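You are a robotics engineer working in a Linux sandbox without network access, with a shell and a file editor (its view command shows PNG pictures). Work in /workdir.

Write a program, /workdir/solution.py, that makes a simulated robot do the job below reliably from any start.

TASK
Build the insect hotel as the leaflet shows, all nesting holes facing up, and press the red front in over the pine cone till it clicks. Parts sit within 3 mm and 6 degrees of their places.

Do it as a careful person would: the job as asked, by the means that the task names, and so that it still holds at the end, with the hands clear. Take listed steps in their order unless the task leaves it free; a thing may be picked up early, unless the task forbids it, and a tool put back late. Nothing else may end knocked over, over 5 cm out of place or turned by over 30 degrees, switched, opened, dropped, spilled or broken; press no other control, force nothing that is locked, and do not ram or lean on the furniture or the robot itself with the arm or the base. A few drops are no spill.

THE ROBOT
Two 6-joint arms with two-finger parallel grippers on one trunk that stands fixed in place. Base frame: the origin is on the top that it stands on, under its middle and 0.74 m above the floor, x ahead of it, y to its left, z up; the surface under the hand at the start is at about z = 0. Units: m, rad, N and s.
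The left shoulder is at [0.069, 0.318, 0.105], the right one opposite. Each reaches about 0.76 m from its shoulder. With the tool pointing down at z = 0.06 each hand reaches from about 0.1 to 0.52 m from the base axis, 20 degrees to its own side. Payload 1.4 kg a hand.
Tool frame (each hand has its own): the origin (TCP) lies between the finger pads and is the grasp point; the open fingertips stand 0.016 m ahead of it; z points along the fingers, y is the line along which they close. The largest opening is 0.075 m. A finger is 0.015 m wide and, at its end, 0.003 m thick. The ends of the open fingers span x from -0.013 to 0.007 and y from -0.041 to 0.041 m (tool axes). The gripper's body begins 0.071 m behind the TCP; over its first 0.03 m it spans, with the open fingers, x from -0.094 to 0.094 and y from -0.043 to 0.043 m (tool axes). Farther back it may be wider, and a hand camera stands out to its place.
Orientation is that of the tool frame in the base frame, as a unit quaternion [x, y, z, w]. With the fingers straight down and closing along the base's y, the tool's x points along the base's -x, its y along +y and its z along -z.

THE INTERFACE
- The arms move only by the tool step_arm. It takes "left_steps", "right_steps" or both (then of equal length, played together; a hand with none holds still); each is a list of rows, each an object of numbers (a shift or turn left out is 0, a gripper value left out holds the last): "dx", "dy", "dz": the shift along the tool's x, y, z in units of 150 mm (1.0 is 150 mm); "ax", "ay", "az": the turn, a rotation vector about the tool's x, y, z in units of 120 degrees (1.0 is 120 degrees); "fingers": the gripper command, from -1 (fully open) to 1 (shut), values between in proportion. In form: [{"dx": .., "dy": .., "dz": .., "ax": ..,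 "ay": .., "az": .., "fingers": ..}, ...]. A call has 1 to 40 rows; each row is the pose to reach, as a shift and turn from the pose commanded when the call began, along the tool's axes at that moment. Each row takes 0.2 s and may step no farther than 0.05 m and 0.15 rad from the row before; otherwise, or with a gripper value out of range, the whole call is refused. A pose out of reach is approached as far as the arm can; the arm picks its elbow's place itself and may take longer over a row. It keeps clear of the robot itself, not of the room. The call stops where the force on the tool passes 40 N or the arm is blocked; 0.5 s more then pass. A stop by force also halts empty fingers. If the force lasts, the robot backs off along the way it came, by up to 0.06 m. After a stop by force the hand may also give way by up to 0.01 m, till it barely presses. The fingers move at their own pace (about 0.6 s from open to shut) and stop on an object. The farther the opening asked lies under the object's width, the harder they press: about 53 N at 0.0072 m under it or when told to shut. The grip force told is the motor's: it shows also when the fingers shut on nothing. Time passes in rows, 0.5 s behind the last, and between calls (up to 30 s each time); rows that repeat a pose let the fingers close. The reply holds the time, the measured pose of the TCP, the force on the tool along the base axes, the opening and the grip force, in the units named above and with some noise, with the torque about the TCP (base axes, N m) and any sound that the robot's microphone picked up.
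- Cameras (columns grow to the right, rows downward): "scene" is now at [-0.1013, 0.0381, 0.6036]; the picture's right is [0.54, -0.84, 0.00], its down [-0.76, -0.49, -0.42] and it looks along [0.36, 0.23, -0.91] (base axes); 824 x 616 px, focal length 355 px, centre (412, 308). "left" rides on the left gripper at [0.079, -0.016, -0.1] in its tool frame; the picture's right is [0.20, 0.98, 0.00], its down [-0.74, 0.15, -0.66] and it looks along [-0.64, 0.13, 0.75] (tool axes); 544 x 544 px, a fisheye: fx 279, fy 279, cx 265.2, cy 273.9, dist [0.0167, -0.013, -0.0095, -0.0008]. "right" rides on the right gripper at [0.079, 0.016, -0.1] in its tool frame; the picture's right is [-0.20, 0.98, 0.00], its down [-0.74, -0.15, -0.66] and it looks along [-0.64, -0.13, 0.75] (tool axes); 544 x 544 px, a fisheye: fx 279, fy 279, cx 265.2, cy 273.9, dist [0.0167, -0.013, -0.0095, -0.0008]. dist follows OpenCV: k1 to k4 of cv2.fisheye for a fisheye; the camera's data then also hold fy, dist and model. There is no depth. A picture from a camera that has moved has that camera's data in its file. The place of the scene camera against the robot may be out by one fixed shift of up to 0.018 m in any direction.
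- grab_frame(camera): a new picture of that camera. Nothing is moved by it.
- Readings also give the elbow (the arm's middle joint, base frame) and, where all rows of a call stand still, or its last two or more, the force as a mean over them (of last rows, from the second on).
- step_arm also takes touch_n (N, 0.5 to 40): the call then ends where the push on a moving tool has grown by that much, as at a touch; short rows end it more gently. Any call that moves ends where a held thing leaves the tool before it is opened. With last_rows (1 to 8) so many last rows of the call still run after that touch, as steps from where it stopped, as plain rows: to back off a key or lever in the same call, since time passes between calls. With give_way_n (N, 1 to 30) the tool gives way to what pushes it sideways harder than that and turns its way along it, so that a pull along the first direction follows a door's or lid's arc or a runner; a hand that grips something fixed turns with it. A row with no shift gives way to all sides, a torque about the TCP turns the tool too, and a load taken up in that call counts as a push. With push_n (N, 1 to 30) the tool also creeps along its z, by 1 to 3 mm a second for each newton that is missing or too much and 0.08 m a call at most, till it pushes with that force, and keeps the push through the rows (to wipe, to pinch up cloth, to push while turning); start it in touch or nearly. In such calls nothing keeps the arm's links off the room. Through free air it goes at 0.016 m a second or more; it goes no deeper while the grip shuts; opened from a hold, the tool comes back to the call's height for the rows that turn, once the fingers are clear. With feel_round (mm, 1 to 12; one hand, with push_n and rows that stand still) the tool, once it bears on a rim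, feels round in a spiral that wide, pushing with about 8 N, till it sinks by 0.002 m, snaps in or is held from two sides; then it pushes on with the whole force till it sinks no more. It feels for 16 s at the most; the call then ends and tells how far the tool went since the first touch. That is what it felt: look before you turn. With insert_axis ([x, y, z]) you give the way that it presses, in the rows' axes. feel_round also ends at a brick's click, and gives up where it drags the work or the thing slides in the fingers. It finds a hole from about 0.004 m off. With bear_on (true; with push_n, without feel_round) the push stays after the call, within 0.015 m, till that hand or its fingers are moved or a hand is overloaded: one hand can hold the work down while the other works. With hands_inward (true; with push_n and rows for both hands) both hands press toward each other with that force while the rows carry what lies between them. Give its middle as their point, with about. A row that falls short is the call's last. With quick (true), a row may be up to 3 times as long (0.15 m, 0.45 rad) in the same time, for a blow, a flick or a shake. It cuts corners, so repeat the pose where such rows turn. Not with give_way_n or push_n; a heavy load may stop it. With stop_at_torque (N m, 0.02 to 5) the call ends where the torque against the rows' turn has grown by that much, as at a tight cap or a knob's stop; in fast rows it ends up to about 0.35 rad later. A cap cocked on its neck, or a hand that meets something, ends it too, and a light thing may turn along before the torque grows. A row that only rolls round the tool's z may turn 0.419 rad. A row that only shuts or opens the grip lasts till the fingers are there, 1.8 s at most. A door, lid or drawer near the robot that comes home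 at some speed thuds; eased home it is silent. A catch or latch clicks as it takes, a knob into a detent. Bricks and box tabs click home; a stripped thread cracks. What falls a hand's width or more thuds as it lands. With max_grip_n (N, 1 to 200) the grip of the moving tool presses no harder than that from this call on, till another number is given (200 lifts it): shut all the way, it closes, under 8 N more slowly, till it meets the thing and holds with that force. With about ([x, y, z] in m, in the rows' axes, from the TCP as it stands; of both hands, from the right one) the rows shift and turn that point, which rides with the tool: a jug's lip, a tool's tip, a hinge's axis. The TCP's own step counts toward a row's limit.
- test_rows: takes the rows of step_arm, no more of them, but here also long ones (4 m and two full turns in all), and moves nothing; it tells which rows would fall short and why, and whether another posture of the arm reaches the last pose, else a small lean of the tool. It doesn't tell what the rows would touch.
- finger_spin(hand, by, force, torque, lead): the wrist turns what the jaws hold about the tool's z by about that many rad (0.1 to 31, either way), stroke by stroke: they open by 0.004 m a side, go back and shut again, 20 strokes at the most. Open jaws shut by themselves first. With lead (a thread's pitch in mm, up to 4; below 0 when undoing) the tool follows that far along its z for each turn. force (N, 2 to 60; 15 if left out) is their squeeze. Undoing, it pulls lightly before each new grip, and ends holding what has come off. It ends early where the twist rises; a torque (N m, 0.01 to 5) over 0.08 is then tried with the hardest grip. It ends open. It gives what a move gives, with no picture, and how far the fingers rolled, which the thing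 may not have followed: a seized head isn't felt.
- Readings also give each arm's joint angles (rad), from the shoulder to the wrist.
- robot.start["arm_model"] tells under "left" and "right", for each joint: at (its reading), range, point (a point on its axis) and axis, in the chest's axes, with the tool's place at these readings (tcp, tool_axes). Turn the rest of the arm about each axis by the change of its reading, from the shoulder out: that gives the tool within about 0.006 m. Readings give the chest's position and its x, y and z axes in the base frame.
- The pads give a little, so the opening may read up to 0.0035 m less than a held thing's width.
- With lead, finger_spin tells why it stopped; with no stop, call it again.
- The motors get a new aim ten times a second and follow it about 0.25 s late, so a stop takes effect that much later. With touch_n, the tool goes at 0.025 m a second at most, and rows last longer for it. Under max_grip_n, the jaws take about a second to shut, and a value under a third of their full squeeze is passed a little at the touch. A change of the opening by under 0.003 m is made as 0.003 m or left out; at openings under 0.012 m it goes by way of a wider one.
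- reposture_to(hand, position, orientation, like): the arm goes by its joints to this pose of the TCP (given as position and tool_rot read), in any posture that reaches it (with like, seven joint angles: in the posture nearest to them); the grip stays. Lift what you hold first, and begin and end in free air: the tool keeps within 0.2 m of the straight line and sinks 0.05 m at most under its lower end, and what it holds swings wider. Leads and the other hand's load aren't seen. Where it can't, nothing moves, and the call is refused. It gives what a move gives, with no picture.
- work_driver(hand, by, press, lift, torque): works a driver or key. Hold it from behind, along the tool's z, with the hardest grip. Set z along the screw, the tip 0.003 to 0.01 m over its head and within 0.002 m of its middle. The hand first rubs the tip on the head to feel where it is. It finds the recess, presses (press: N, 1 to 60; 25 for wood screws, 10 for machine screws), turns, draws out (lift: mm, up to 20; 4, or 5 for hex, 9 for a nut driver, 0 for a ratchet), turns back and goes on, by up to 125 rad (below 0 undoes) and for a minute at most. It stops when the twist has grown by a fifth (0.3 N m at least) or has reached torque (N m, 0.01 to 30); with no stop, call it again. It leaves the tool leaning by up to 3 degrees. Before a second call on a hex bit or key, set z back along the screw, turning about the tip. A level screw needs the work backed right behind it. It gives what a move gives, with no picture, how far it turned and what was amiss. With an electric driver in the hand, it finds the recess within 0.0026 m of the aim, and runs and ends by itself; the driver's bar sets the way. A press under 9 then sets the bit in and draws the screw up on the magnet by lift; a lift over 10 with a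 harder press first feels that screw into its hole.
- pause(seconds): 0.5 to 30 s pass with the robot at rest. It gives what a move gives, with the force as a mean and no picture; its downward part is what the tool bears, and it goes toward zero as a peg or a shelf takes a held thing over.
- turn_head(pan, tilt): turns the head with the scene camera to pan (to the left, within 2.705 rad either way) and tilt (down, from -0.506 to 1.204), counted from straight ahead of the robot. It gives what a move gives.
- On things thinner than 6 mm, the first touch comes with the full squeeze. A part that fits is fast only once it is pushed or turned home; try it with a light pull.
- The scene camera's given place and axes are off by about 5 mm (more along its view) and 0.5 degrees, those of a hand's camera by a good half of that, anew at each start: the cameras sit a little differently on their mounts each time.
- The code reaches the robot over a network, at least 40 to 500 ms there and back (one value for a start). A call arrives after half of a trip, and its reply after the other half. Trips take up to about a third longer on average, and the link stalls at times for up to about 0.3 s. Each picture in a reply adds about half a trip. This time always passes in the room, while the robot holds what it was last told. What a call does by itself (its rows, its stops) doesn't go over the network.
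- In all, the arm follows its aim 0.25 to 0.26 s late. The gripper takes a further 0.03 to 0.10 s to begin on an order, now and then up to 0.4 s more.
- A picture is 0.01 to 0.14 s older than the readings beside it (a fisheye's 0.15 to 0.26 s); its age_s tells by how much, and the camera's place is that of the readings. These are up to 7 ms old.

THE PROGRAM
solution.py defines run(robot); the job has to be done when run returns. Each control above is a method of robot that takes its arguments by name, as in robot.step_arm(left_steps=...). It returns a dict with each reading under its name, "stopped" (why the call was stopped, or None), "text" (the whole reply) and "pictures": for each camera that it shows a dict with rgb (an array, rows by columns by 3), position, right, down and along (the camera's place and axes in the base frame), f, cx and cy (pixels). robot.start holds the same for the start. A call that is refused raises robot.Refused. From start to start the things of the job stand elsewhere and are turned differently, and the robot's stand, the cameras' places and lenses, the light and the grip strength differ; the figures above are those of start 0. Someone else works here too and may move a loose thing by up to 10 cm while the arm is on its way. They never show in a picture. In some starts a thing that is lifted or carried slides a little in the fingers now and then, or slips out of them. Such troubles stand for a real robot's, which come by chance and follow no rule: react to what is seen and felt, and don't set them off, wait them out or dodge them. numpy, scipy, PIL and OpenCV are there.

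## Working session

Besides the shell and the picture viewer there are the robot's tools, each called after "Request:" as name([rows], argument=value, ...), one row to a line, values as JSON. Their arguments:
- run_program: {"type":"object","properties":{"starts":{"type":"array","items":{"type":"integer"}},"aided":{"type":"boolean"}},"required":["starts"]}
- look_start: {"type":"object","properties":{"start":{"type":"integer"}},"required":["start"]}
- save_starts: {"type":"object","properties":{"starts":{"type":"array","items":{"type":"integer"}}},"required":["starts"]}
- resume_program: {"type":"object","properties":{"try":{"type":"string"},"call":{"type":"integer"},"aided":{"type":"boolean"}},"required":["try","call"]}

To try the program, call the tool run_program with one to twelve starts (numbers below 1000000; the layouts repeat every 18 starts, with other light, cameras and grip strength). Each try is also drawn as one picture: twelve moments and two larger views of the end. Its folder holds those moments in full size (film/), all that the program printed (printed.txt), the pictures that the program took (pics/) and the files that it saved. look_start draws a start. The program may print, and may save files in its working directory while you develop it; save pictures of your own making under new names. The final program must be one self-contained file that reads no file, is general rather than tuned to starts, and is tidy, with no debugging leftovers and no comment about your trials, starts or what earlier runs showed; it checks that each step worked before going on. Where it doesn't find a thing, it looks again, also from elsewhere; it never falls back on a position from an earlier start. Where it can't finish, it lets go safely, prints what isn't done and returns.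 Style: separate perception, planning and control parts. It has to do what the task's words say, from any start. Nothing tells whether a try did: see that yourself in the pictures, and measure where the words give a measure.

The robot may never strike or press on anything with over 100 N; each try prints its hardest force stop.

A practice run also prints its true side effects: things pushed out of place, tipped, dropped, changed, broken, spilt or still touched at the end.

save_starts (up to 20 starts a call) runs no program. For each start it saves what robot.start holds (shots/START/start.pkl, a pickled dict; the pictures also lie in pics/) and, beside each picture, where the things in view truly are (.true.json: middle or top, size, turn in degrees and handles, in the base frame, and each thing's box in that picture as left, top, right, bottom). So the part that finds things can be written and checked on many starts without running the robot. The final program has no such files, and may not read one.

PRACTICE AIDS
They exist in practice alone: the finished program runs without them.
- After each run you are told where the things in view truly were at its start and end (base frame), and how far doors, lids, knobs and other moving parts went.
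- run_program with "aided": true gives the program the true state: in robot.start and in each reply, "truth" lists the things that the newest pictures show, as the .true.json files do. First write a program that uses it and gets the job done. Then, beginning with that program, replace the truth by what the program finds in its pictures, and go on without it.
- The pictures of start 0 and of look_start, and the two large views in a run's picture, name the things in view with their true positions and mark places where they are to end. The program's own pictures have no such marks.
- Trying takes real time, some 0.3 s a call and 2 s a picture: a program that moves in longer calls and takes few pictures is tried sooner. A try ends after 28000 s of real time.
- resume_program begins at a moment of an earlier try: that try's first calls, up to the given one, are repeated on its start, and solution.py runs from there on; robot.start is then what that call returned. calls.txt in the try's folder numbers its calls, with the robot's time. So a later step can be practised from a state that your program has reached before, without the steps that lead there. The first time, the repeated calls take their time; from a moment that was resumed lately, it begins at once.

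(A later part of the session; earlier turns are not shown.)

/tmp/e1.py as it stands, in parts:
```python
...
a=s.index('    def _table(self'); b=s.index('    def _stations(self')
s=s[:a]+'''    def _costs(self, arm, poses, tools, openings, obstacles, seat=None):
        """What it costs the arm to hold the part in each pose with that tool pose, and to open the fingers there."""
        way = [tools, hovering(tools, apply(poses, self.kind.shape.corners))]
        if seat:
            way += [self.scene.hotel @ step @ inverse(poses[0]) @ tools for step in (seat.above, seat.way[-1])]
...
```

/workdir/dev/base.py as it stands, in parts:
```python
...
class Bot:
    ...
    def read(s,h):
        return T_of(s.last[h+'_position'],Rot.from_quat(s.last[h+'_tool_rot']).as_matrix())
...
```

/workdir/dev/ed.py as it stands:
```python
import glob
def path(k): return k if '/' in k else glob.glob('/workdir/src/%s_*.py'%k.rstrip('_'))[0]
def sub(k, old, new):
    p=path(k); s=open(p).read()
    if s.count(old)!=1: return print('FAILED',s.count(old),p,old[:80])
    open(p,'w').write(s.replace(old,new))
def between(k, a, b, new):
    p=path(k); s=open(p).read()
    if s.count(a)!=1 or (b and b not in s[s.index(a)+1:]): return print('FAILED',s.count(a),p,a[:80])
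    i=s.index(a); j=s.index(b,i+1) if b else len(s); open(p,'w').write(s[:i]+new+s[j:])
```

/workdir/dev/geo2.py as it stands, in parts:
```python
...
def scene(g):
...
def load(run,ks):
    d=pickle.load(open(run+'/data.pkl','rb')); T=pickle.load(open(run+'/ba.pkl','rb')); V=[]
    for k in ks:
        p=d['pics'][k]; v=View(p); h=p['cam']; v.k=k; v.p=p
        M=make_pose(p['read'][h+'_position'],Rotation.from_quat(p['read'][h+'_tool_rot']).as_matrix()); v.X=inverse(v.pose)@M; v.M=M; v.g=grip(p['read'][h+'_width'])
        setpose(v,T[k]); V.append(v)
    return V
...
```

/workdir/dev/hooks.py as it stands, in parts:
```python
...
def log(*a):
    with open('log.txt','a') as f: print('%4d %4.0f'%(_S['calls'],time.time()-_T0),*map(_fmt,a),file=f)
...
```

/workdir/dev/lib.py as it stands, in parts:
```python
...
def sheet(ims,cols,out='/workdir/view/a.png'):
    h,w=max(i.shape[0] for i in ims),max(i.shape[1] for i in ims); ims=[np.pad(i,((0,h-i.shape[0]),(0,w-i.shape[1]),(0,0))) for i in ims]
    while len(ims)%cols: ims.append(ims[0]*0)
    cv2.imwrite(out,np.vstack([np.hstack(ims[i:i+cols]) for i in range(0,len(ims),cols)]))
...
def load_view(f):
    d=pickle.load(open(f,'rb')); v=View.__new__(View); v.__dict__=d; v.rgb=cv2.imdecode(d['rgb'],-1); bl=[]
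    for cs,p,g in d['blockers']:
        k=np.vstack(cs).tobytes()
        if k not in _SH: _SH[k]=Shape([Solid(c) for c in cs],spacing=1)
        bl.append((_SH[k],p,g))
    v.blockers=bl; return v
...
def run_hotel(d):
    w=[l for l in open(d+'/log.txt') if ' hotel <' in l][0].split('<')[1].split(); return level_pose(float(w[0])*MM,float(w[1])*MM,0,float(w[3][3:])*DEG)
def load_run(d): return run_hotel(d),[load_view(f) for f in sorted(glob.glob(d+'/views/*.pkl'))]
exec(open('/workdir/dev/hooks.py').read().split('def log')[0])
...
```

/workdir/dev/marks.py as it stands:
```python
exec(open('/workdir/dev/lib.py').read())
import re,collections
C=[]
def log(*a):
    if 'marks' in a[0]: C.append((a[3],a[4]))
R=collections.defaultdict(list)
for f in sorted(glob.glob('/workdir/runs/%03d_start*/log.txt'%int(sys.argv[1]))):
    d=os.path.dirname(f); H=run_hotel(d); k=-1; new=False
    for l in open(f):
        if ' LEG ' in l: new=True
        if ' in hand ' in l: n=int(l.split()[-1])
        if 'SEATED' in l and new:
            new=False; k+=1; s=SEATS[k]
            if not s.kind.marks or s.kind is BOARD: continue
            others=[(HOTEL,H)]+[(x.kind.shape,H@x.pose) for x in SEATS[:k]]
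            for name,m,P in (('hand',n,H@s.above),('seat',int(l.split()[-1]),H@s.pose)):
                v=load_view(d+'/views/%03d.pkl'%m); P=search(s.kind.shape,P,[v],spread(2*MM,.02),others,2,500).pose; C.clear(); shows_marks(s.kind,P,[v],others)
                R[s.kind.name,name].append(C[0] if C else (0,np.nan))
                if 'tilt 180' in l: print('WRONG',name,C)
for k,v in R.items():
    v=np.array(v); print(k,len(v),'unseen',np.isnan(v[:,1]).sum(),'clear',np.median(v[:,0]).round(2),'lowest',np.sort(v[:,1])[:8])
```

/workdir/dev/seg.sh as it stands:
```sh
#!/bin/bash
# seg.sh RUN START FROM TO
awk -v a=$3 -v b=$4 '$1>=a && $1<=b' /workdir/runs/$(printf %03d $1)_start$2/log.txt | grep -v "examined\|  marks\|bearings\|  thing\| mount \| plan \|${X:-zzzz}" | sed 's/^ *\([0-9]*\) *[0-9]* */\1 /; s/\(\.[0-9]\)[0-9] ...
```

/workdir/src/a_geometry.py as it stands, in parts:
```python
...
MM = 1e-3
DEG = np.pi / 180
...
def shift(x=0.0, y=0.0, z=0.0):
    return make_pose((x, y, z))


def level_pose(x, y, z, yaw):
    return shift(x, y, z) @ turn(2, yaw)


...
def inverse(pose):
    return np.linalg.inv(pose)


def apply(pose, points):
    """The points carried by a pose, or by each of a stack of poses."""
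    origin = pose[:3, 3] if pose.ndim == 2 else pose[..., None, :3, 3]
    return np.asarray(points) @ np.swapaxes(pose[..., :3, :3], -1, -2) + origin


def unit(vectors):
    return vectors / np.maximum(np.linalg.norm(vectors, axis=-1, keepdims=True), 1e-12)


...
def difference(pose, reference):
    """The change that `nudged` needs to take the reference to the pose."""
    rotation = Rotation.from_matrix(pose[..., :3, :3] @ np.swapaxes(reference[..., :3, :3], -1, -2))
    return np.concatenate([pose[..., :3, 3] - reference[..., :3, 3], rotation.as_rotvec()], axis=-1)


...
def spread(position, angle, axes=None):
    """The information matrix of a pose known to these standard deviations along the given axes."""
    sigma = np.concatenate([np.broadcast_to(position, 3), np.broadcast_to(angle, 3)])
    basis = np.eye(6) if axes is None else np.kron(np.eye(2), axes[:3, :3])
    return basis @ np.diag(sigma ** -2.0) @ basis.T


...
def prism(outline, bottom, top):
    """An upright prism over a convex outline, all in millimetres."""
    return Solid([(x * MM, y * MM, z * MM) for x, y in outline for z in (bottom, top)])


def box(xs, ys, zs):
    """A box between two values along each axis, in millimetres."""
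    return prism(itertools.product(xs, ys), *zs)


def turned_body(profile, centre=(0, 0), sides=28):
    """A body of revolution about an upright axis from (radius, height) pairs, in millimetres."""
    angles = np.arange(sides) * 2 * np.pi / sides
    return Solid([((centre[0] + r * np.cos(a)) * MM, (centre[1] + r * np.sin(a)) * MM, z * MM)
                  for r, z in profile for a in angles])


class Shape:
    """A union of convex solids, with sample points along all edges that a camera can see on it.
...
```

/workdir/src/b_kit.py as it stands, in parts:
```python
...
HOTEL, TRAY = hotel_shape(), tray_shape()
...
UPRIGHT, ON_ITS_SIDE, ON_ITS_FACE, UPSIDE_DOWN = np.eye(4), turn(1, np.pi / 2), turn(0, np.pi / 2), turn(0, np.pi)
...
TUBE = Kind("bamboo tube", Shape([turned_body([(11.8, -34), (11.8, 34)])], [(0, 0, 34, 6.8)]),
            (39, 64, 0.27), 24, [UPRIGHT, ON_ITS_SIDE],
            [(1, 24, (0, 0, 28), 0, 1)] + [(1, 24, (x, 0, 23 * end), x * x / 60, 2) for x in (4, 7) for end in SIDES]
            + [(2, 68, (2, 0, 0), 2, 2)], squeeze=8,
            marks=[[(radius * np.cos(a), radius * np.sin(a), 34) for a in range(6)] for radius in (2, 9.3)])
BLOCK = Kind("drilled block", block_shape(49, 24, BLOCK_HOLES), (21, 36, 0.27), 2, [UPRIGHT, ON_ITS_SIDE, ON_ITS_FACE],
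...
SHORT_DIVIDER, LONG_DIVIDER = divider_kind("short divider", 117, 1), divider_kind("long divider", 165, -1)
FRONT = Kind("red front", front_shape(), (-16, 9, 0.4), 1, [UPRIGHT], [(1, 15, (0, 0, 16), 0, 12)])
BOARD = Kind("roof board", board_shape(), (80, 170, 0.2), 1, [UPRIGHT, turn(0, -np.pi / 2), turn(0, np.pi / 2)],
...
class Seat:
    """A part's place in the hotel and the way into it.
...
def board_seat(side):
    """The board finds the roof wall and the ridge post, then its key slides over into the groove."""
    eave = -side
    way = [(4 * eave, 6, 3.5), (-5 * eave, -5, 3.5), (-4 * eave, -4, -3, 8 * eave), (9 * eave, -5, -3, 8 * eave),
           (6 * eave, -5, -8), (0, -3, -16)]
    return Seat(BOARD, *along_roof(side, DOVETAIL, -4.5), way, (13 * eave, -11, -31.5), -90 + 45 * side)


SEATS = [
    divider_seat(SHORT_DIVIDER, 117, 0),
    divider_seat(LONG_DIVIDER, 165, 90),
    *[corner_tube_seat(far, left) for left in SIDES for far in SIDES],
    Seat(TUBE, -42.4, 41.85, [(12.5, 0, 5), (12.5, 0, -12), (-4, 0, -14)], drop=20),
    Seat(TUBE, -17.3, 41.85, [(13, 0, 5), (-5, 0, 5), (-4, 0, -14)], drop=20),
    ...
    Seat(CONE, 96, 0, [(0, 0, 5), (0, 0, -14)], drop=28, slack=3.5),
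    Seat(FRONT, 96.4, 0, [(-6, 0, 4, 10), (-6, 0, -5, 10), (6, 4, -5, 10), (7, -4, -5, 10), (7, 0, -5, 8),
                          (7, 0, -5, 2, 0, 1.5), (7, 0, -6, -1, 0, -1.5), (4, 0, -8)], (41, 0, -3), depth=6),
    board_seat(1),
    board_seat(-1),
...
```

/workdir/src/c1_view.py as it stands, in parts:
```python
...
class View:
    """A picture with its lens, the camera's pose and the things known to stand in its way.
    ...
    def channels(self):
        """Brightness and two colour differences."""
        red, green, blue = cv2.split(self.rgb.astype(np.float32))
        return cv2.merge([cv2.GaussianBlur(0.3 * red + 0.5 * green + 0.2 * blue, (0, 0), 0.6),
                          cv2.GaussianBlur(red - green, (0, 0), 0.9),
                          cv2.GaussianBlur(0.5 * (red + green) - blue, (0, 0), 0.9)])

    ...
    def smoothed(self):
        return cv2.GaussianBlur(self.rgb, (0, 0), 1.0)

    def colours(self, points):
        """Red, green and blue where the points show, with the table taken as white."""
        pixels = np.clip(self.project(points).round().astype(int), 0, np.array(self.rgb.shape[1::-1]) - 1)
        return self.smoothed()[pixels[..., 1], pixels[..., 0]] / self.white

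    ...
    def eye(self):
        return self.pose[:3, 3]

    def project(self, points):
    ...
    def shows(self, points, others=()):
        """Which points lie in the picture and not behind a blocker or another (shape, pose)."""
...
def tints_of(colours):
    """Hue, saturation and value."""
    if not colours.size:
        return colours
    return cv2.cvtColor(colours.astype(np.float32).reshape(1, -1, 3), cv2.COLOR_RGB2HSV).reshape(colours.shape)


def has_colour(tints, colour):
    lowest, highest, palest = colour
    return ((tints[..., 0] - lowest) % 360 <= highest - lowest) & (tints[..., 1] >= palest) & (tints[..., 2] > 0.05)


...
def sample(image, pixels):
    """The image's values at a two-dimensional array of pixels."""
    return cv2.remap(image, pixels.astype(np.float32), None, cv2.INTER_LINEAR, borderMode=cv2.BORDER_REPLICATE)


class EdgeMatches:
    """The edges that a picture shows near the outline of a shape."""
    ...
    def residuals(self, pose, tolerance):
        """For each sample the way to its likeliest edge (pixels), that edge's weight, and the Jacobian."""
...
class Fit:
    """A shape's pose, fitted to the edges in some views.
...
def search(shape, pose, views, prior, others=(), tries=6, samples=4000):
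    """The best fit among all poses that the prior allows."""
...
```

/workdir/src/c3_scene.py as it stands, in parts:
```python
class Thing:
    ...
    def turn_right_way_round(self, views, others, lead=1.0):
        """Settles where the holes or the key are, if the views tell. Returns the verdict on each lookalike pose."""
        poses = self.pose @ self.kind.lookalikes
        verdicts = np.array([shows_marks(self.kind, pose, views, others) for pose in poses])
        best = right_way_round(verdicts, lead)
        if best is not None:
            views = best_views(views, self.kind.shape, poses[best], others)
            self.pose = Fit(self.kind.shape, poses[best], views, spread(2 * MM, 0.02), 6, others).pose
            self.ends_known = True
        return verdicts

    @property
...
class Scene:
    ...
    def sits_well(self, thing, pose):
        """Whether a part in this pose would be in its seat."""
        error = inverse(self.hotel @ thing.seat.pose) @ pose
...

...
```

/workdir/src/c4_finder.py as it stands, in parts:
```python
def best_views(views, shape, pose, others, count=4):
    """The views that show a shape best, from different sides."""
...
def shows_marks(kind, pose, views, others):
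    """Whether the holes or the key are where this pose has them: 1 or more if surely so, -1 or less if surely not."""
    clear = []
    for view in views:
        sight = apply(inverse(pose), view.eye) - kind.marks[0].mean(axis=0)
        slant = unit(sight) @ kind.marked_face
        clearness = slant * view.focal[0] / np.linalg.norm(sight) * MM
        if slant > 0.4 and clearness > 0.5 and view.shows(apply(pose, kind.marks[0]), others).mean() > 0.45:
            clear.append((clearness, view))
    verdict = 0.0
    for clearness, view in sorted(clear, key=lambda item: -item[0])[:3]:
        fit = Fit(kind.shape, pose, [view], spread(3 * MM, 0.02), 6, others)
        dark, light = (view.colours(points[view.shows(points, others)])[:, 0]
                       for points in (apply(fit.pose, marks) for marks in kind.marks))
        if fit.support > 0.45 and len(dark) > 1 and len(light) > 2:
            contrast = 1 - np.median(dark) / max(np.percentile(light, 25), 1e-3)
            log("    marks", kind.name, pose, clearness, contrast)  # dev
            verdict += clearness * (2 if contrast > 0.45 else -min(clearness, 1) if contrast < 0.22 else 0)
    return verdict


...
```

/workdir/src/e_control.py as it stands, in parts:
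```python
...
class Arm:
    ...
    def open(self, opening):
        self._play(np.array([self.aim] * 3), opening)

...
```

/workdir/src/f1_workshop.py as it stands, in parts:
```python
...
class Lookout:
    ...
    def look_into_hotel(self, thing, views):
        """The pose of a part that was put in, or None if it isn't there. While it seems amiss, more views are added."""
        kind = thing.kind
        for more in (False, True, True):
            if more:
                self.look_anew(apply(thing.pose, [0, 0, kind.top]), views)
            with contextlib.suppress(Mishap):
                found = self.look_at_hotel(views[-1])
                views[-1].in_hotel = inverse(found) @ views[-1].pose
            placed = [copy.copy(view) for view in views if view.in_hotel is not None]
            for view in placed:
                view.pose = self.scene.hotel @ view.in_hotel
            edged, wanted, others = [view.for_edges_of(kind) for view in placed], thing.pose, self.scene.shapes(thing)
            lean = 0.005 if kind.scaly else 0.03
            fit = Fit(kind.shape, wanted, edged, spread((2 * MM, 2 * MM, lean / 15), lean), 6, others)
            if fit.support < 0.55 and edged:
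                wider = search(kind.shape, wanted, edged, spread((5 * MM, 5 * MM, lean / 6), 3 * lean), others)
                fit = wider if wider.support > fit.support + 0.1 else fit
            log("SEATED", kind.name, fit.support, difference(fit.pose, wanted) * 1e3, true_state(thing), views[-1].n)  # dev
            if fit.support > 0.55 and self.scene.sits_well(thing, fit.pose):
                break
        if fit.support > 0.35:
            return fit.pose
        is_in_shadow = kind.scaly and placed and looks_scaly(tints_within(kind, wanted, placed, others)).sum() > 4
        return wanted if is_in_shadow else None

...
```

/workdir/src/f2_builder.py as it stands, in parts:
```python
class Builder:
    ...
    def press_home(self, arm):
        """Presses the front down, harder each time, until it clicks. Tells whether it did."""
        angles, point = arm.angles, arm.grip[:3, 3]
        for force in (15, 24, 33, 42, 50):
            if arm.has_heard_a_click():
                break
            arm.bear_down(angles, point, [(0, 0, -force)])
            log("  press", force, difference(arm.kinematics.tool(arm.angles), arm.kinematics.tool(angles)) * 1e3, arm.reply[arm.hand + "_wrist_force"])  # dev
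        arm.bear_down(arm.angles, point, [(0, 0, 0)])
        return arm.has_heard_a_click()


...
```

```bash
cd /workdir && python3 - <<'EOF'
import glob,re,collections,numpy as np
np.set_printoptions(precision=1,suppress=True,linewidth=200)
R=collections.defaultdict(list)
for f in glob.glob('/workdir/runs/019_start*/log.txt'):
    for l in open(f):
        m=re.search(r'LEG ([a-z ]+) (left|right)',l)
        if m: k=m[1]; n=0
        m=re.search(r'in hand ([\d.]+) \d+ \[([^\]]*)\]',l)
        if m and n<2: R[k,n].append([float(m[1])*10,*map(float,m[2].split())]); n+=1
        m=re.search(r' shut ([\d.]+) ([\d.]+)',l)
        if m: R[k,'shut'].append([float(m[1])-float(m[2])])
for k,v in sorted(R.items(),key=str):
    v=np.array(v); print(k,len(v),'med',np.median(v,0),'sd',v.std(0)) if k[1]!='shut' else print('    shut',np.percentile(v,[0,50,100]))
EOF
```

```text
    shut [-1.  -0.8 -0.2]
('bamboo tube', 0) 80 med [ 8.3 -0.5  0.2  0.2  2.1 -1.1 -0.4] sd [ 0.7  0.7  0.4  0.7  7.  11.3  5.2]
('bamboo tube', 1) 80 med [ 7.8 -0.1  0.1  0.3  0.5  3.5 -0.6] sd [ 0.7  0.5  0.2  0.8  3.6 12.8  3.4]
    shut [-0.2 -0.2  0. ]
('drilled block', 0) 34 med [ 8.6  0.   0.  -0.3  0.2 -4.5  2.5] sd [ 0.4  0.4  0.3  4.7  5.6 31.8 16.1]
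('drilled block', 1) 32 med [ 7.2  0.1  0.  -0.1 -0.2  3.7  1.4] sd [0.6 0.2 0.1 0.7 3.  7.1 3.9]
    shut [-0.8 -0.6 -0.5]
('long divider', 0) 9 med [  8.9  -0.1   0.   -1.9  -4.9 -16.    1.3] sd [0.3 0.6 0.3 0.7 5.  6.4 5. ]
('long divider', 1) 9 med [ 7.9 -0.1  0.3 -0.4  2.4 -2.3 -3.6] sd [0.4 0.2 0.4 0.5 1.7 7.8 4.7]
    shut [-0.2  0.   0. ]
('nesting brick', 0) 12 med [ 8.   0.3  0.  -0.6 -0.2  2.  -0.8] sd [0.7 0.6 0.4 0.3 4.3 2.8 2.7]
('nesting brick', 1) 12 med [ 7.5  0.1 -0.  -0.1  0.4  0.5 -0.2] sd [0.6 0.2 0.1 0.2 2.3 2.  2.6]
    shut [-41.   -5.   -0.2]
('pine cone', 0) 7 med [ 4.4 -0.1  0.2  0.   0.  -0.1  0. ] sd [0.4 1.4 0.5 1.4 0.4 0.3 0.2]
('pine cone', 1) 7 med [ 3.7 -2.6  0.4  3.2 -0.1 -0.1  0.1] sd [0.5 1.3 0.6 2.2 0.2 0.2 0.1]
    shut [0.  0.1 0.2]
('red front', 0) 11 med [  6.8  -0.7   0.6   2.2  -1.5 -19.8   1.9] sd [ 0.3  1.1  0.5  1.5 12.4 39.2 18.5]
('red front', 1) 11 med [ 6.8 -0.3  0.1  0.8  0.2 -6.9  1.9] sd [ 0.5  0.4  0.2  0.8 10.8  8.2  5.8]
    shut [-0.8 -0.4 -0.2]
('reed bundle', 0) 12 med [ 6.  -0.3  0.2  0.7  8.8  3.5  1. ] sd [ 0.5  1.1  0.4  1.7 11.7 10.1  3.8]
('reed bundle', 1) 12 med [ 5.5 -0.1  0.1  0.6  2.  11.  -0.7] sd [  0.5   3.7   0.5   2.9   6.3 174.6   8.9]
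    shut [-0.4 -0.1  0.3]
('roof board', 0) 26 med [ 6.9 -0.1  0.  -0.6 -5.2 -1.5  1.7] sd [1.2 0.5 0.4 0.5 4.4 6.9 3.6]
('roof board', 1) 26 med [ 7.7  0.1 -0.  -0.3  1.1 -0.1 -0.7] sd [1.  0.3 0.3 1.3 5.2 3.9 2.2]
    shut [-0.8 -0.7 -0.5]
('short divider', 0) 9 med [  8.3  -0.3   0.   -1.4  -0.5 -14.2  -0.1] sd [0.3 0.6 0.1 0.3 3.8 3.2 4.6]
('short divider', 1) 9 med [ 7.3 -0.1  0.1 -0.2  0.1 -2.  -2.1] sd [0.5 0.1 0.1 0.3 3.2 6.7 2.3]
```

```bash
cd /workdir && cat > dev/front.py <<'EOF'
exec(open('/workdir/dev/lib.py').read())
import re
def P_(t):
    w=t.replace('yaw','').split(); return level_pose(float(w[0])*MM,float(w[1])*MM,15*MM,float(w[3])*DEG)
slots=[(9.3,-39.5,39.5),(20.2,13,34.5),(20.2,-34.5,-13),(45.9,-10.6,10.6)]
def cls(p,t):
    x,y,z=p/MM
    if z>4: return 'knob top' if z>20.5 else 'knob side'
    if z>3.02: return 'slot%d %s'%(np.argmin(abs(x+29-np.array([9.3,20.2,45.9]))),'end' if abs(t[0])>.5 else 'lo' if min(abs(x+30.9-np.array([9.3,20.2,45.9])))<.1 else 'hi')
    return ('base' if x<-28.9 else 'side')+(' top' if z>2.9 else ' bot' if z<-2.9 else ' vert')
import collections; R=collections.defaultdict(list); Z=[]
for f in sorted(glob.glob('/workdir/runs/01[59]_start*/log.txt')):
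    d=os.path.dirname(f)
    for l in open(f):
        if 'closely red' in l:
            v=load_view(d+'/views/%03d.pkl'%int(l.split()[-1])); P=P_(l.split('<')[1])
            if float(l.split('<')[1].split()[2])<9: continue
            Z.append(Fit(FRONT.shape,P,[v],spread(9*MM,(.01,.01,.05)),6).pose[2,3]*1e3)
            F=Fit(FRONT.shape,P,[v],spread((5*MM,5*MM,.01*MM),(.001,.001,.05)),6); m=EdgeMatches(v,FRONT.shape,F.pose,3); g,w,J=m.residuals(F.pose,2.5); r=collections.defaultdict(list)
            for i,c in enumerate(m.chosen):
                p,t=FRONT.shape.points[c],FRONT.shape.tangents[c]; k=cls(p,t); n=unit((FRONT.shape.first[c]+FRONT.shape.second[c])*[1,1,0]); s=J[i,:3]@F.pose[:3,:3]@n
                near=(apply(inverse(F.pose),v.eye)-p)@n>0
                if w[i]>.2 and abs(s)>500: r[k+(' near' if near else ' far')*(k[:4]!='slot')].append(g[i]/s*1e3)
            for k,x in r.items(): R[k].append(np.median(x))
print('z',np.array(Z))
for k,x in sorted(R.items()): print(k,len(x),'%.2f +- %.2f'%(np.median(x),np.std(x)))
EOF
python3 dev/front.py
cat > dev/ends.py <<'EOF'
exec(open('/workdir/dev/lib.py').read())
def parse(t):
    w=t.replace('yaw','').replace('lean','').replace(',',' ').split(); x,y,z,yaw,lx,ly=map(float,w[:6]); a=np.arctan2(np.sin(ly*DEG),np.sin(lx*DEG)); return level_pose(x*MM,y*MM,z*MM,a)@ON_ITS_SIDE
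D=[]
for f in sorted(glob.glob('/workdir/runs/01[59]_start*/log.txt')):
    d=os.path.dirname(f); V=None; seen=[]
    for l in open(f):
        if 'LEG bamboo' in l and 'LYING' in l.split('>')[0]:
            P=parse(l.split('<')[1]); call=int(l.split()[0]); since=max([c for c,p in seen if np.linalg.norm(p-P[:3,3])<.03],default=0)
            if ' to <' in l: seen.append((call+16,parse(l.split('<')[3].split('>')[0])[:3,3]))
            if since: continue
            seen.append((call,P[:3,3]))
            if '019_start33' in f: P=P@UPSIDE_DOWN
            V=V or [load_view(x) for x in sorted(glob.glob(d+'/views/*.pkl'))]
            for op,Q in ((1,P),(0,P@UPSIDE_DOWN)):
                c=[]
                for v in V:
                    s=apply(inverse(Q),v.eye)-[0,0,.034]; sl=unit(s)[2]; cl=sl*v.focal[0]/np.linalg.norm(s)*MM
                    if v.call<=call+2 and sl>.3 and cl>.35 and v.shows(apply(Q,TUBE.marks[1])).all(): c.append((cl,v))
                for cl,v in sorted(c,key=lambda x:-x[0])[:3]:
                    F=Fit(TUBE.shape,Q,[v],spread(3*MM,.02),6)
                    if F.support>.45: w=copy.copy(v); w.blockers=[]; D.append((op,cl,w.__dict__,F.pose,f[14:25]))
pickle.dump(D,open('/workdir/dev/ends.pkl','wb')); print(len(D))
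EOF
python3 dev/ends.py; cat > dev/ends2.py <<'EOF'
exec(open('/workdir/dev/lib.py').read())
D=pickle.load(open('/workdir/dev/ends.pkl','rb')); ims=[]; out={0:[],1:[]}
face=MM*np.array([(r*np.cos(a),r*np.sin(a),34) for r in (2,5,8) for a in np.arange(12)*np.pi/6]); body=MM*np.array([(r*np.cos(a),r*np.sin(a),z) for r in (5,) for a in range(6) for z in (-25,-15,-5)])
for op,cl,d,P,f in sorted(D,key=lambda x:(x[0],-x[1])):
    v=View.__new__(View); v.__dict__=d; a,b=v.colours(apply(P,face)).mean(0),v.colours(apply(P,body)).mean(0)
    dark,light=(v.colours(apply(P,m))[:,0] for m in TUBE.marks); con=1-np.median(dark)/np.percentile(light,25)
    red=np.log(a[0]/a[1])-np.log(b[0]/b[1]); dh=tints_of(a)[0]-tints_of(b)[0]; out[op].append((cl,con,red,dh,tints_of(a)[0]))
    u=v.project(apply(P,[0,0,.028])).astype(int); im=cv2.resize(np.pad(v.rgb,((30,30),(30,30),(0,0)))[u[1]+5:u[1]+55,u[0]+5:u[0]+55,::-1],(100,100),interpolation=cv2.INTER_CUBIC).copy()
    cv2.putText(im,'%d %.2f %d'%(op,con,dh),(1,10),0,.38,(0,0,255)); ims.append(im)
for op in (0,1): print(op,len(out[op]),'\n',np.percentile(out[op],[0,5,25,50,75,95,100],axis=0).T)
sheet(ims,14)
EOF
python3 dev/ends2.py
```

```text
z [16.01 15.19 15.48 15.32 16.67 16.31 14.8  14.89 15.35 15.69 15.9  15.86 16.53 16.75 17.13]
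base bot near 12 -1.37 +- 0.34
base top far 3 0.00 +- 0.10
base top near 12 0.14 +- 0.70
base vert far 14 -0.48 +- 0.41
base vert near 10 -0.34 +- 0.27
knob side near 15 0.85 +- 0.27
knob top far 15 -1.24 +- 0.33
knob top near 15 1.26 +- 0.17
side bot near 3 -0.90 +- 0.53
side top far 15 0.27 +- 0.18
side top near 3 0.86 +- 0.33
side vert far 2 -0.25 +- 0.36
side vert near 1 -0.28 +- 0.00
slot0 end 15 0.49 +- 0.27
slot0 hi 14 -0.25 +- 0.13
slot0 lo 15 0.06 +- 0.09
slot1 end 15 0.09 +- 0.11
slot1 hi 15 -0.10 +- 0.11
slot1 lo 14 -0.04 +- 0.09
slot2 end 15 0.05 +- 0.51
slot2 hi 15 0.29 +- 0.14
slot2 lo 14 -0.38 +- 0.18
74
0 65 
 [[  0.37   0.45   0.7    0.8    0.85   0.96   1.44]
 [ -0.56  -0.35  -0.14  -0.03   0.03   0.35   0.42]
 [ -0.03  -0.02   0.04   0.07   0.18   0.26   0.28]
 [-18.27 -12.65  -7.71  -5.08  -2.16   0.28   0.92]
 [ 27.73  37.26  39.23  42.3   44.48  45.72  47.48]]
1 9 
 [[  0.47   0.53   0.77   0.85   0.87   0.87   0.88]
 [  0.01   0.18   0.44   0.47   0.51   0.59   0.64]
 [ -0.13  -0.03   0.12   0.14   0.18   0.19   0.19]
 [-16.59 -15.92 -14.7  -14.48 -13.72  -8.04  -4.59]
 [ 30.23  30.26  30.32  31.61  31.76  37.3   40.74]]
```

View /workdir/view/a.png

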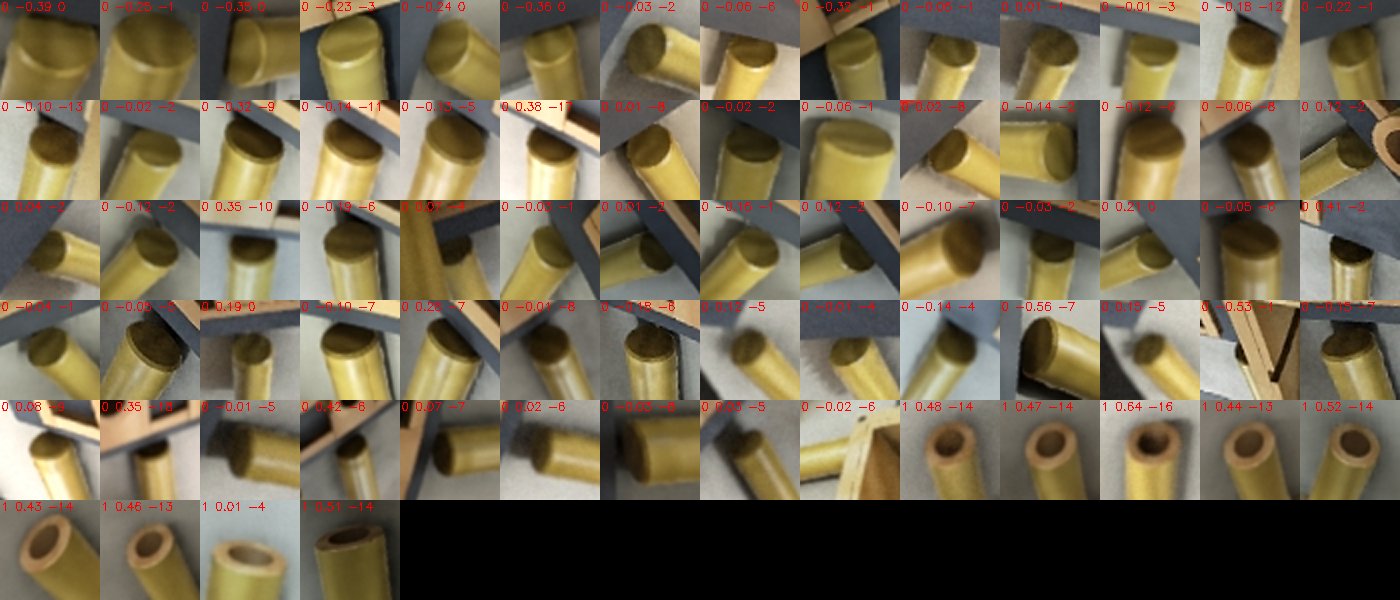

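```bash
cd /workdir && cat > dev/ends3.py <<'EOF'
exec(open('/workdir/dev/lib.py').read())
D=pickle.load(open('/workdir/dev/ends.pkl','rb')); out={0:[],1:[]}
ring=lambda r,n=12: MM*np.array([(r*np.cos(a),r*np.sin(a),34) for a in np.arange(n)*2*np.pi/n])
for op,cl,d,P,f in D:
    if cl<.5: continue
    v=View.__new__(View); v.__dict__=d; c=lambda p: sample(v.smoothed().astype(np.float32),v.project(apply(P,p))[None])[0]/v.white
    dark=c(ring(2)); l=c(ring(9)); t=tints_of(l); body=tints_of(c(ring(5)-[0,0,.05]))
    out[op].append((1-np.median(dark[:,0])/l[:,0].min(),1-np.median(dark[:,0])/np.percentile(l[:,0],15),np.median(t[:,1]),np.median(t[:,1])-np.median(body[:,1]),np.median(t[:,0])))
print(np.sort(out[0],0)[[0,1,2,3,-4,-3,-2,-1]].T); print(np.array(out[1]).T)
EOF
python3 dev/ends3.py
cat > dev/front2.py <<'EOF'
exec(open('/workdir/dev/lib.py').read())
def shape(p):
    th,kh,r0,r1,kx,s0,s1,s2,w,l0,a1,b1,l2=p
    slots=[(s0,-l0,l0),(s1,a1,b1),(s1,-b1,-a1),(s2,-l2,l2)]
    return Shape([prism([(-29,-70),(-29,70),(41,0)],3-th,3),turned_body([(r0,3),(r1,3+kh)],(kx,0),sides=16)]+[box((x-29-w,x-29+w),ys,(0,3.05)) for x,*ys in slots])
V=[]
for f in sorted(glob.glob('/workdir/runs/01[59]_start*/log.txt')):
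    d=os.path.dirname(f); H=run_hotel(d); on=0; c=None
    for l in open(f):
        if ' LEG ' in l: on='red front' in l and 'to None' in l; k=0
        if 'closely red' in l and not c:
            w=l.split('<')[1].replace('yaw','').split(); c=1; V.append([load_view(d+'/views/%03d.pkl'%int(l.split()[-1])),level_pose(*np.array(list(map(float,w[:3])))*MM,float(w[3])*DEG)])
        if on and ' in hand ' in l:
            k+=1
            if k==2 and c==1: c=2; v=load_view(d+'/views/%03d.pkl'%int(l.split()[-1])); V.append([v,search(FRONT.shape,H@SEATS[16].above,[v],spread(4*MM,.03),(),2,1000).pose])
def score(p,keep=False):
    S=shape(p); tot=0; out=[]
    for e in V:
        F=Fit(S,e[1],[e[0]],spread(8*MM,.1),3); m=EdgeMatches(e[0],S,F.pose,3); tot+=m.residuals(F.pose,1.2)[1].mean(); out.append(np.linalg.norm(F.pose[:3,3]-e[0].eye)*1e3)
    return (tot/len(V),np.array(out)) if keep else tot/len(V)
View.channels=functools.lru_cache(64)(View.channels.__wrapped__)
p=np.array([6,18,5,8,0,9.3,20.2,45.9,1.9,39.5,13,34.5,10.6]); best,d0=score(p,1); print(len(V),best)
for step in (1,.5,.25):
    for i in range(len(p)):
        for sg in (1,-1):
            while 1:
                q=p.copy(); q[i]+=sg*step*(1 if i<5 else .5); s=score(q)
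                if s<=best+2e-4: break
                p,best=q,s
    print(p,best,flush=True)
print(score(p,1)[1]-d0)
EOF
timeout 560 python3 dev/front2.py
```

```text
[[-2.71 -2.3  -2.16 -1.69  0.03  0.05  0.13  0.16]
 [-1.98 -1.45 -1.39 -1.24  0.18  0.2   0.31  0.37]
 [ 0.18  0.34  0.36  0.37  0.68  0.68  0.7   0.71]
 [-0.21 -0.08 -0.05 -0.05  0.47  0.48  0.55  0.55]
 [35.85 37.61 37.97 38.17 45.91 45.95 46.08 46.69]]
[[ 0.42 -0.02  0.56  0.38  0.4   0.39  0.36  0.4 ]
 [ 0.48  0.01  0.58  0.42  0.42  0.42  0.41  0.43]
 [ 0.47  0.03  0.47  0.47  0.42  0.42  0.41  0.4 ]
 [-0.08 -0.51 -0.06 -0.06 -0.12 -0.16 -0.2  -0.19]
 [31.89 36.77 31.67 31.56 32.05 32.12 31.96 32.55]]Traceback (most recent call last):
  File "/workdir/dev/front2.py", line 22, in <module>
    p=np.array([6,18,5,8,0,9.3,20.2,45.9,1.9,39.5,13,34.5,10.6]); best,d0=score(p,1); print(len(V),best)
                                                                          ~~~~~^^^^^
  File "/workdir/dev/front2.py", line 19, in score
    F=Fit(S,e[1],[e[0]],spread(8*MM,.1),3); m=EdgeMatches(e[0],S,F.pose,3); tot+=m.residuals(F.pose,1.2)[1].mean(); out.append(np.linalg.norm(F.pose[:3,3]-e[0].eye)*1e3)
                                                                                 ~~~~~~~~~~~^^^^^^^^^^^^
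  File "/workdir/src/c1_view.py", line 165, in residuals
    gaps = self.offsets - moved[:, None]
           ^^^^^^^^^^^^
AttributeError: 'EdgeMatches' object has no attribute 'offsets'
```

```bash
cd /workdir && cat > /tmp/e3.py <<'EOF'
exec(open('/workdir/dev/ed.py').read())
between('c4','        dark, light = (view.colours','    return verdict\n','''        dark, light = (view.colours(points[view.shows(points, others)])
                       for points in (apply(fit.pose, marks) for marks in kind.marks))
        if fit.support > 0.45 and len(dark) > 1 and len(light) > 2:
            contrast = 1 - np.median(dark[:, 0]) / max(light[:, 0].min(), 1e-3)
            is_plain = contrast < 0.15 and has_colour(tints_of(light), kind.colour).mean() > 0.5
            log("    marks", kind.name, pose, clearness, contrast, is_plain)  # dev
            verdict += clearness * (2 if contrast > 0.3 else -min(clearness, 1) * is_plain)
''')
sub('b','''marks=[[(radius * np.cos(a), radius * np.sin(a), 34) for a in range(6)] for radius in (2, 9.3)])''','''marks=[[(radius * np.cos(a), radius * np.sin(a), 34) for a in np.arange(12) * 30 * DEG] for radius in (2, 9)])''')
sub('f1','''            if fit.support > 0.55 and self.scene.sits_well(thing, fit.pose):
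                break
        if fit.support > 0.35:
            return fit.pose
''','''            holes = shows_marks(kind, fit.pose, placed, others) if kind.shape.on_hole.any() else 1
            log("  holes", holes)  # dev
            if fit.support > (0.45 if kind.scaly else 0.55) and holes >= 1 and self.scene.sits_well(thing, fit.pose):
                break
        if fit.support > 0.35:
            return fit.pose @ (UPSIDE_DOWN if holes <= -1 else UPRIGHT)
''')
EOF
python3 /tmp/e3.py
sed -i 's/^View.channels=/V=[e for e in V if Fit(FRONT.shape,e[1],[e[0]],spread(8*MM,.1),3).support>.5]\nView.channels=/' dev/front2.py; (timeout 560 python3 dev/front2.py > /tmp/f2.txt 2>&1 &); sed -i 's/C.append((a\[3\],a\[4\]))/C.append((a[3],a[4]-10*a[5]))/' dev/marks.py; python3 dev/marks.py 19; cat dev/detall.sh; sleep 100; cat /tmp/f2.txt
```

```text
WRONG hand []
WRONG seat []
('bamboo tube', 'hand') 72 unseen 14 clear 1.04 lowest [-1.41 -0.86 -0.65 -0.5  -0.32 -0.31 -0.26 -0.18]
('bamboo tube', 'seat') 72 unseen 10 clear 1.2 lowest [0.44 0.46 0.47 0.48 0.48 0.48 0.5  0.51]
('drilled block', 'hand') 27 unseen 0 clear 1.44 lowest [0.15 0.26 0.26 0.26 0.27 0.28 0.31 0.33]
('drilled block', 'seat') 27 unseen 0 clear 1.36 lowest [0.61 0.63 0.63 0.64 0.66 0.72 0.78 0.79]
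('nesting brick', 'hand') 9 unseen 3 clear 1.09 lowest [0.24 0.41 0.6  0.76 0.9  0.92  nan  nan]
('nesting brick', 'seat') 9 unseen 0 clear 1.23 lowest [0.57 0.62 0.64 0.7  0.76 0.84 0.85 0.86]
cd /workdir
(V=1 python dev/det.py 0 1 2 3 4 5 6 7 8 > /tmp/a.txt & V=1 python dev/det.py 9 10 11 12 13 14 15 16 17 > /tmp/b.txt; wait); cat /tmp/a.txt /tmp/b.txt | grep -v 'examined\|marks\|median'
27 0.6327643761815722
[ 4.  16.   8.   8.   0.   9.3 20.2 45.9  1.9 39.5 13.  34.5 11.1] 0.7622091762206947
[ 4.   16.    8.    8.    0.    9.05 19.95 45.9   1.9  39.75 13.25 34.75 10.85] 0.7765919196389233
[ 4.25 16.    8.    8.25  0.    8.93 19.95 45.77  1.77 39.88 13.   34.75 10.85] 0.7972814588647771
[ 1.79 -0.08 -0.04 -3.89 -1.52 -2.31  0.09 -4.16  0.44 -1.25 -0.82 -1.58 -3.27 -5.28 -4.26 -8.19 -0.32 -4.66 -0.48 -4.83  0.03 -5.41  1.71 -5.48 -1.5  -7.3   0.43]
```

```bash
cd /workdir && cat > /tmp/e3.py <<'EOF'
exec(open('/workdir/dev/ed.py').read())
between('b','    slots = [(9.3','\n\n\ndef board_shape','''    slots = [(-20, -40, 40), (-9, 13, 34.8), (-9, -34.8, -13), (16.8, -10.8, 10.8)]
    return Shape([prism([(-29, -70), (-29, 70), (41, 0)], -2, 2), turned_body([(8, 2), (8, 18)], sides=16)]
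                 + [box((x - 1.8, x + 1.8), ys, (0, 2.05)) for x, *ys in slots])''')
EOF
python3 /tmp/e3.py; cat > /tmp/q.py <<'EOF'
exec(open('/workdir/dev/lib.py').read())
A=[];B=[];Cc=[]
for f in sorted(glob.glob('/workdir/runs/01[59]_start*/log.txt')):
    d=os.path.dirname(f); J=run_hotel(d); c=0
    for l in open(f):
        if 'closely red' in l and not c:
            c=1; w=l.split('<')[1].replace('yaw','').split(); v=load_view(d+'/views/%03d.pkl'%int(l.split()[-1])); P=level_pose(*np.array(list(map(float,w[:3])))*MM,float(w[3])*DEG)
            F=Fit(FRONT.shape,P,[v],spread(9*MM,(.01,.01,.05)),6); A.append([F.support,F.pose[2,3]*1e3])
            V=best_views([load_view(x) for x in sorted(glob.glob(d+'/views/*.pkl'))[:24]],FRONT.shape,P,[(HOTEL,J)]); F=Fit(FRONT.shape,P,V,spread(9*MM,.03),6,[(HOTEL,J)]); Cc.append([F.support,F.pose[2,3]*1e3])
        if 'SEATED red' in l and c==1:
            c=2; v=load_view(d+'/views/%03d.pkl'%int(l.split()[-1])); H=search(HOTEL,J,[v],spread(4*MM,.02),[(x.kind.shape,J@x.pose) for x in SEATS[:17]]).pose
            F=Fit(FRONT.shape,H@shift(.0964,0,.069),[v],spread(5*MM,.01),6); B.append([F.support,*difference(inverse(H)@F.pose,np.eye(4))*1e3])
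print(np.array(A).T,'\n',np.array(Cc).T); print(np.median(B,0),np.std(B,0))
EOF
python3 /tmp/q.py; grep -o "gable front[^;]*" -rh runs/*/*.txt shots/*/pics/*.json 2>/dev/null | head -3
```

```text
[[ 0.89  0.93  0.9   0.94  0.86  0.8   0.91  0.88  0.94  0.87  0.93  0.85  0.84  0.84]
 [15.81 16.15 17.01 16.05 16.84 17.75 17.19 17.74 16.   16.51 16.64 16.34 17.03 17.73]] 
 [[ 0.71  0.63  0.65  0.69  0.66  0.56  0.69  0.71  0.73  0.67  0.7   0.73  0.66  0.62]
 [17.43 17.35 17.24 17.02 15.78 16.53 16.47 17.31 16.5  17.21 16.58 16.54 17.24 16.19]]
[ 0.75 96.22  0.25 70.66  1.16 -0.65  1.99] [0.05 0.27 0.43 0.28 1.97 2.74 3.54]
```

```bash
cd /workdir && cat > /tmp/e3.py <<'EOF'
exec(open('/workdir/dev/ed.py').read())
sub('b','''    return Shape([prism([(-29, -70), (-29, 70), (41, 0)], -2, 2), turned_body([(8, 2), (8, 18)], sides=16)]
                 + [box(''','''    return Shape([prism([(-29, -70), (-29, 70), (41, 0)], -2, 2), prism([(-21, -51), (-21, 51), (30, 0)], -4.7, 0),
                  turned_body([(8, 2), (8, 18)], sides=16)] + [box(''')
sub('b','[(1, 15, (0, 0, 16), 0, 12)]','[(1, 16, (0, 0, 15), 0, 12)]')
between('b','    Seat(FRONT,','    board_seat(1)','''    Seat(FRONT, 96.3, 0, [(-5, 0, 4, 10), (-5, 0, -4, 10), (6, 4, -4, 10), (7, -4, -4, 10), (7, 0, -4, 8),
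                          (7, 0, -4, 2, 0, 1.5), (7, 0, -4, -1, 0, -1.5), (4, 0, -5)], (41, 0, -2), depth=3.3),
''')
sub('f2','(15, 24, 33, 42, 50)','(15, 24, 33, 40)')
EOF
python3 /tmp/e3.py; X="hotel \|^ *[0-9]* *[0-9]* *$" W=125 dev/seg.sh 19 31 318 342;  X="hotel \|^ *[0-9]* *[0-9]* *$" W=125 dev/seg.sh 19 32 512 539 | head -24
```

```text
320 in hand 0.5 97 [-7.7 -0.1 10.8 13.6 76.4 -4.2] 97
320 T [-6.7 6.3 6.8] tilt 10
321 start [0.5 -0.2 0.2] room -11.4
322 reached [-2.6 -4.0 47.3] [-0.0 5.0 37.0] [-35.3 -4.3 2.9] [-1.0, -0.2, 4.8]
323 reached [18.5 -20.8 40.7] [0.0 2.5 11.4] [-97.6 -90.1 4.2] [-0.2, -0.6, 14.9]
324 reached [18.4 -14.0 40.5] [0.0 2.5 11.4] [-70.3 -98.9 0.7] [-1.7, -1.9, 13.5]
325 reached [20.8 -16.9 39.1] [0.0 2.5 11.4] [-76.6 -98.5 0.1] [-0.7, -2.2, 13.9]
326 reached [22.3 -18.5 38.0] [0.0 2.5 11.4] [-80.7 -103.7 -2.3] [0.0, -1.5, 11.9]
330 in hand 0.693 81 [6.3 -0.8 -0.5 7.4 618.1 11.5] 98
330 T [-15.7 15.4 11.5] tilt 28
331 start [4.8 -2.2 5.8] room -24
338 in hand 0.658 79 [3.5 0.2 -3.2 -4.0 27.6 -0.0] 99
338 T [-15.1 16.7 -5.3] tilt 11
339 start [0.1 -2.0 0.9] room -23.3
341 reached [7.8 -4.9 52.7] [-0.4 5.2 37.0] [-39.7 -45.1 -14.1] [-1.0, -0.5, 4.1]
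342 MISHAP the reed bundle doesn't go in
512 SEATED nesting brick 0.827 [0.2 0.3 -0.3 -1.8 2.0 -3.1] T [-1.9 0.8 -0.0] tilt 0 165
512 LEG reed bundle left <392.1 178.5 45.9 yaw-4.2 lean-0.1,0.3> grasp <391.3 182.2 80.0 yaw100.8 lean3.7,-19.9 DOWN> to None
515 closely reed bundle <391.6 178.2 46.4 yaw-5.6 lean-0.5,0.8> 0.656 1 [-0.4 -0.2 0.5 -10.0 -7.5 -23.8] 166
518 at grasp [-0.4 1.0 -0.8] T [0.5 -0.3 -0.3] tilt 0
519 shut 47.1 47.5 [0.0 0.3 -0.7 0.6 2.1 -1.5]
521 in hand 0.609 99 [-3.0 -0.4 5.3 3.2 30.7 2.3] 168
521 T [-0.5 3.4 3.6] tilt 0
524 in hand 0.526 98 [-0.1 0.1 0.1 0.6 14.1 1.5] 169
524 T [-3.1 2.0 2.9] tilt 12
525 start [0.1 0.5 0.2] room -4.33
526 reached [-1.6 -4.5 48.6] [-0.1 4.9 37.0] [-40.4 -6.3 -7.1] [-0.3, -0.3, 3.2]
530 in hand 0.541 102 [-0.3 -0.0 0.2 0.3 -3.7 -1.3] 170
530 T [-3.7 2.3 3.1] tilt 12
531 start [0.1 0.9 0.6] room -4.21
532 reached [-1.6 -2.8 48.2] [0.0 4.9 37.0] [-38.3 -4.1 -5.8] [-0.6, -1.3, 3.1]
536 in hand 0.554 102 [0.1 -0.1 -0.4 -1.2 1.1 -1.5] 171
536 T [-3.3 2.8 2.7] tilt 12
537 start [-0.5 0.3 0.8] room -4.52
538 reached [-3.5 -4.6 48.8] [-0.1 4.9 37.0] [-42.1 -0.1 -10.8] [-0.5, -0.5, 4.4]
539 MISHAP the reed bundle doesn't go in
```

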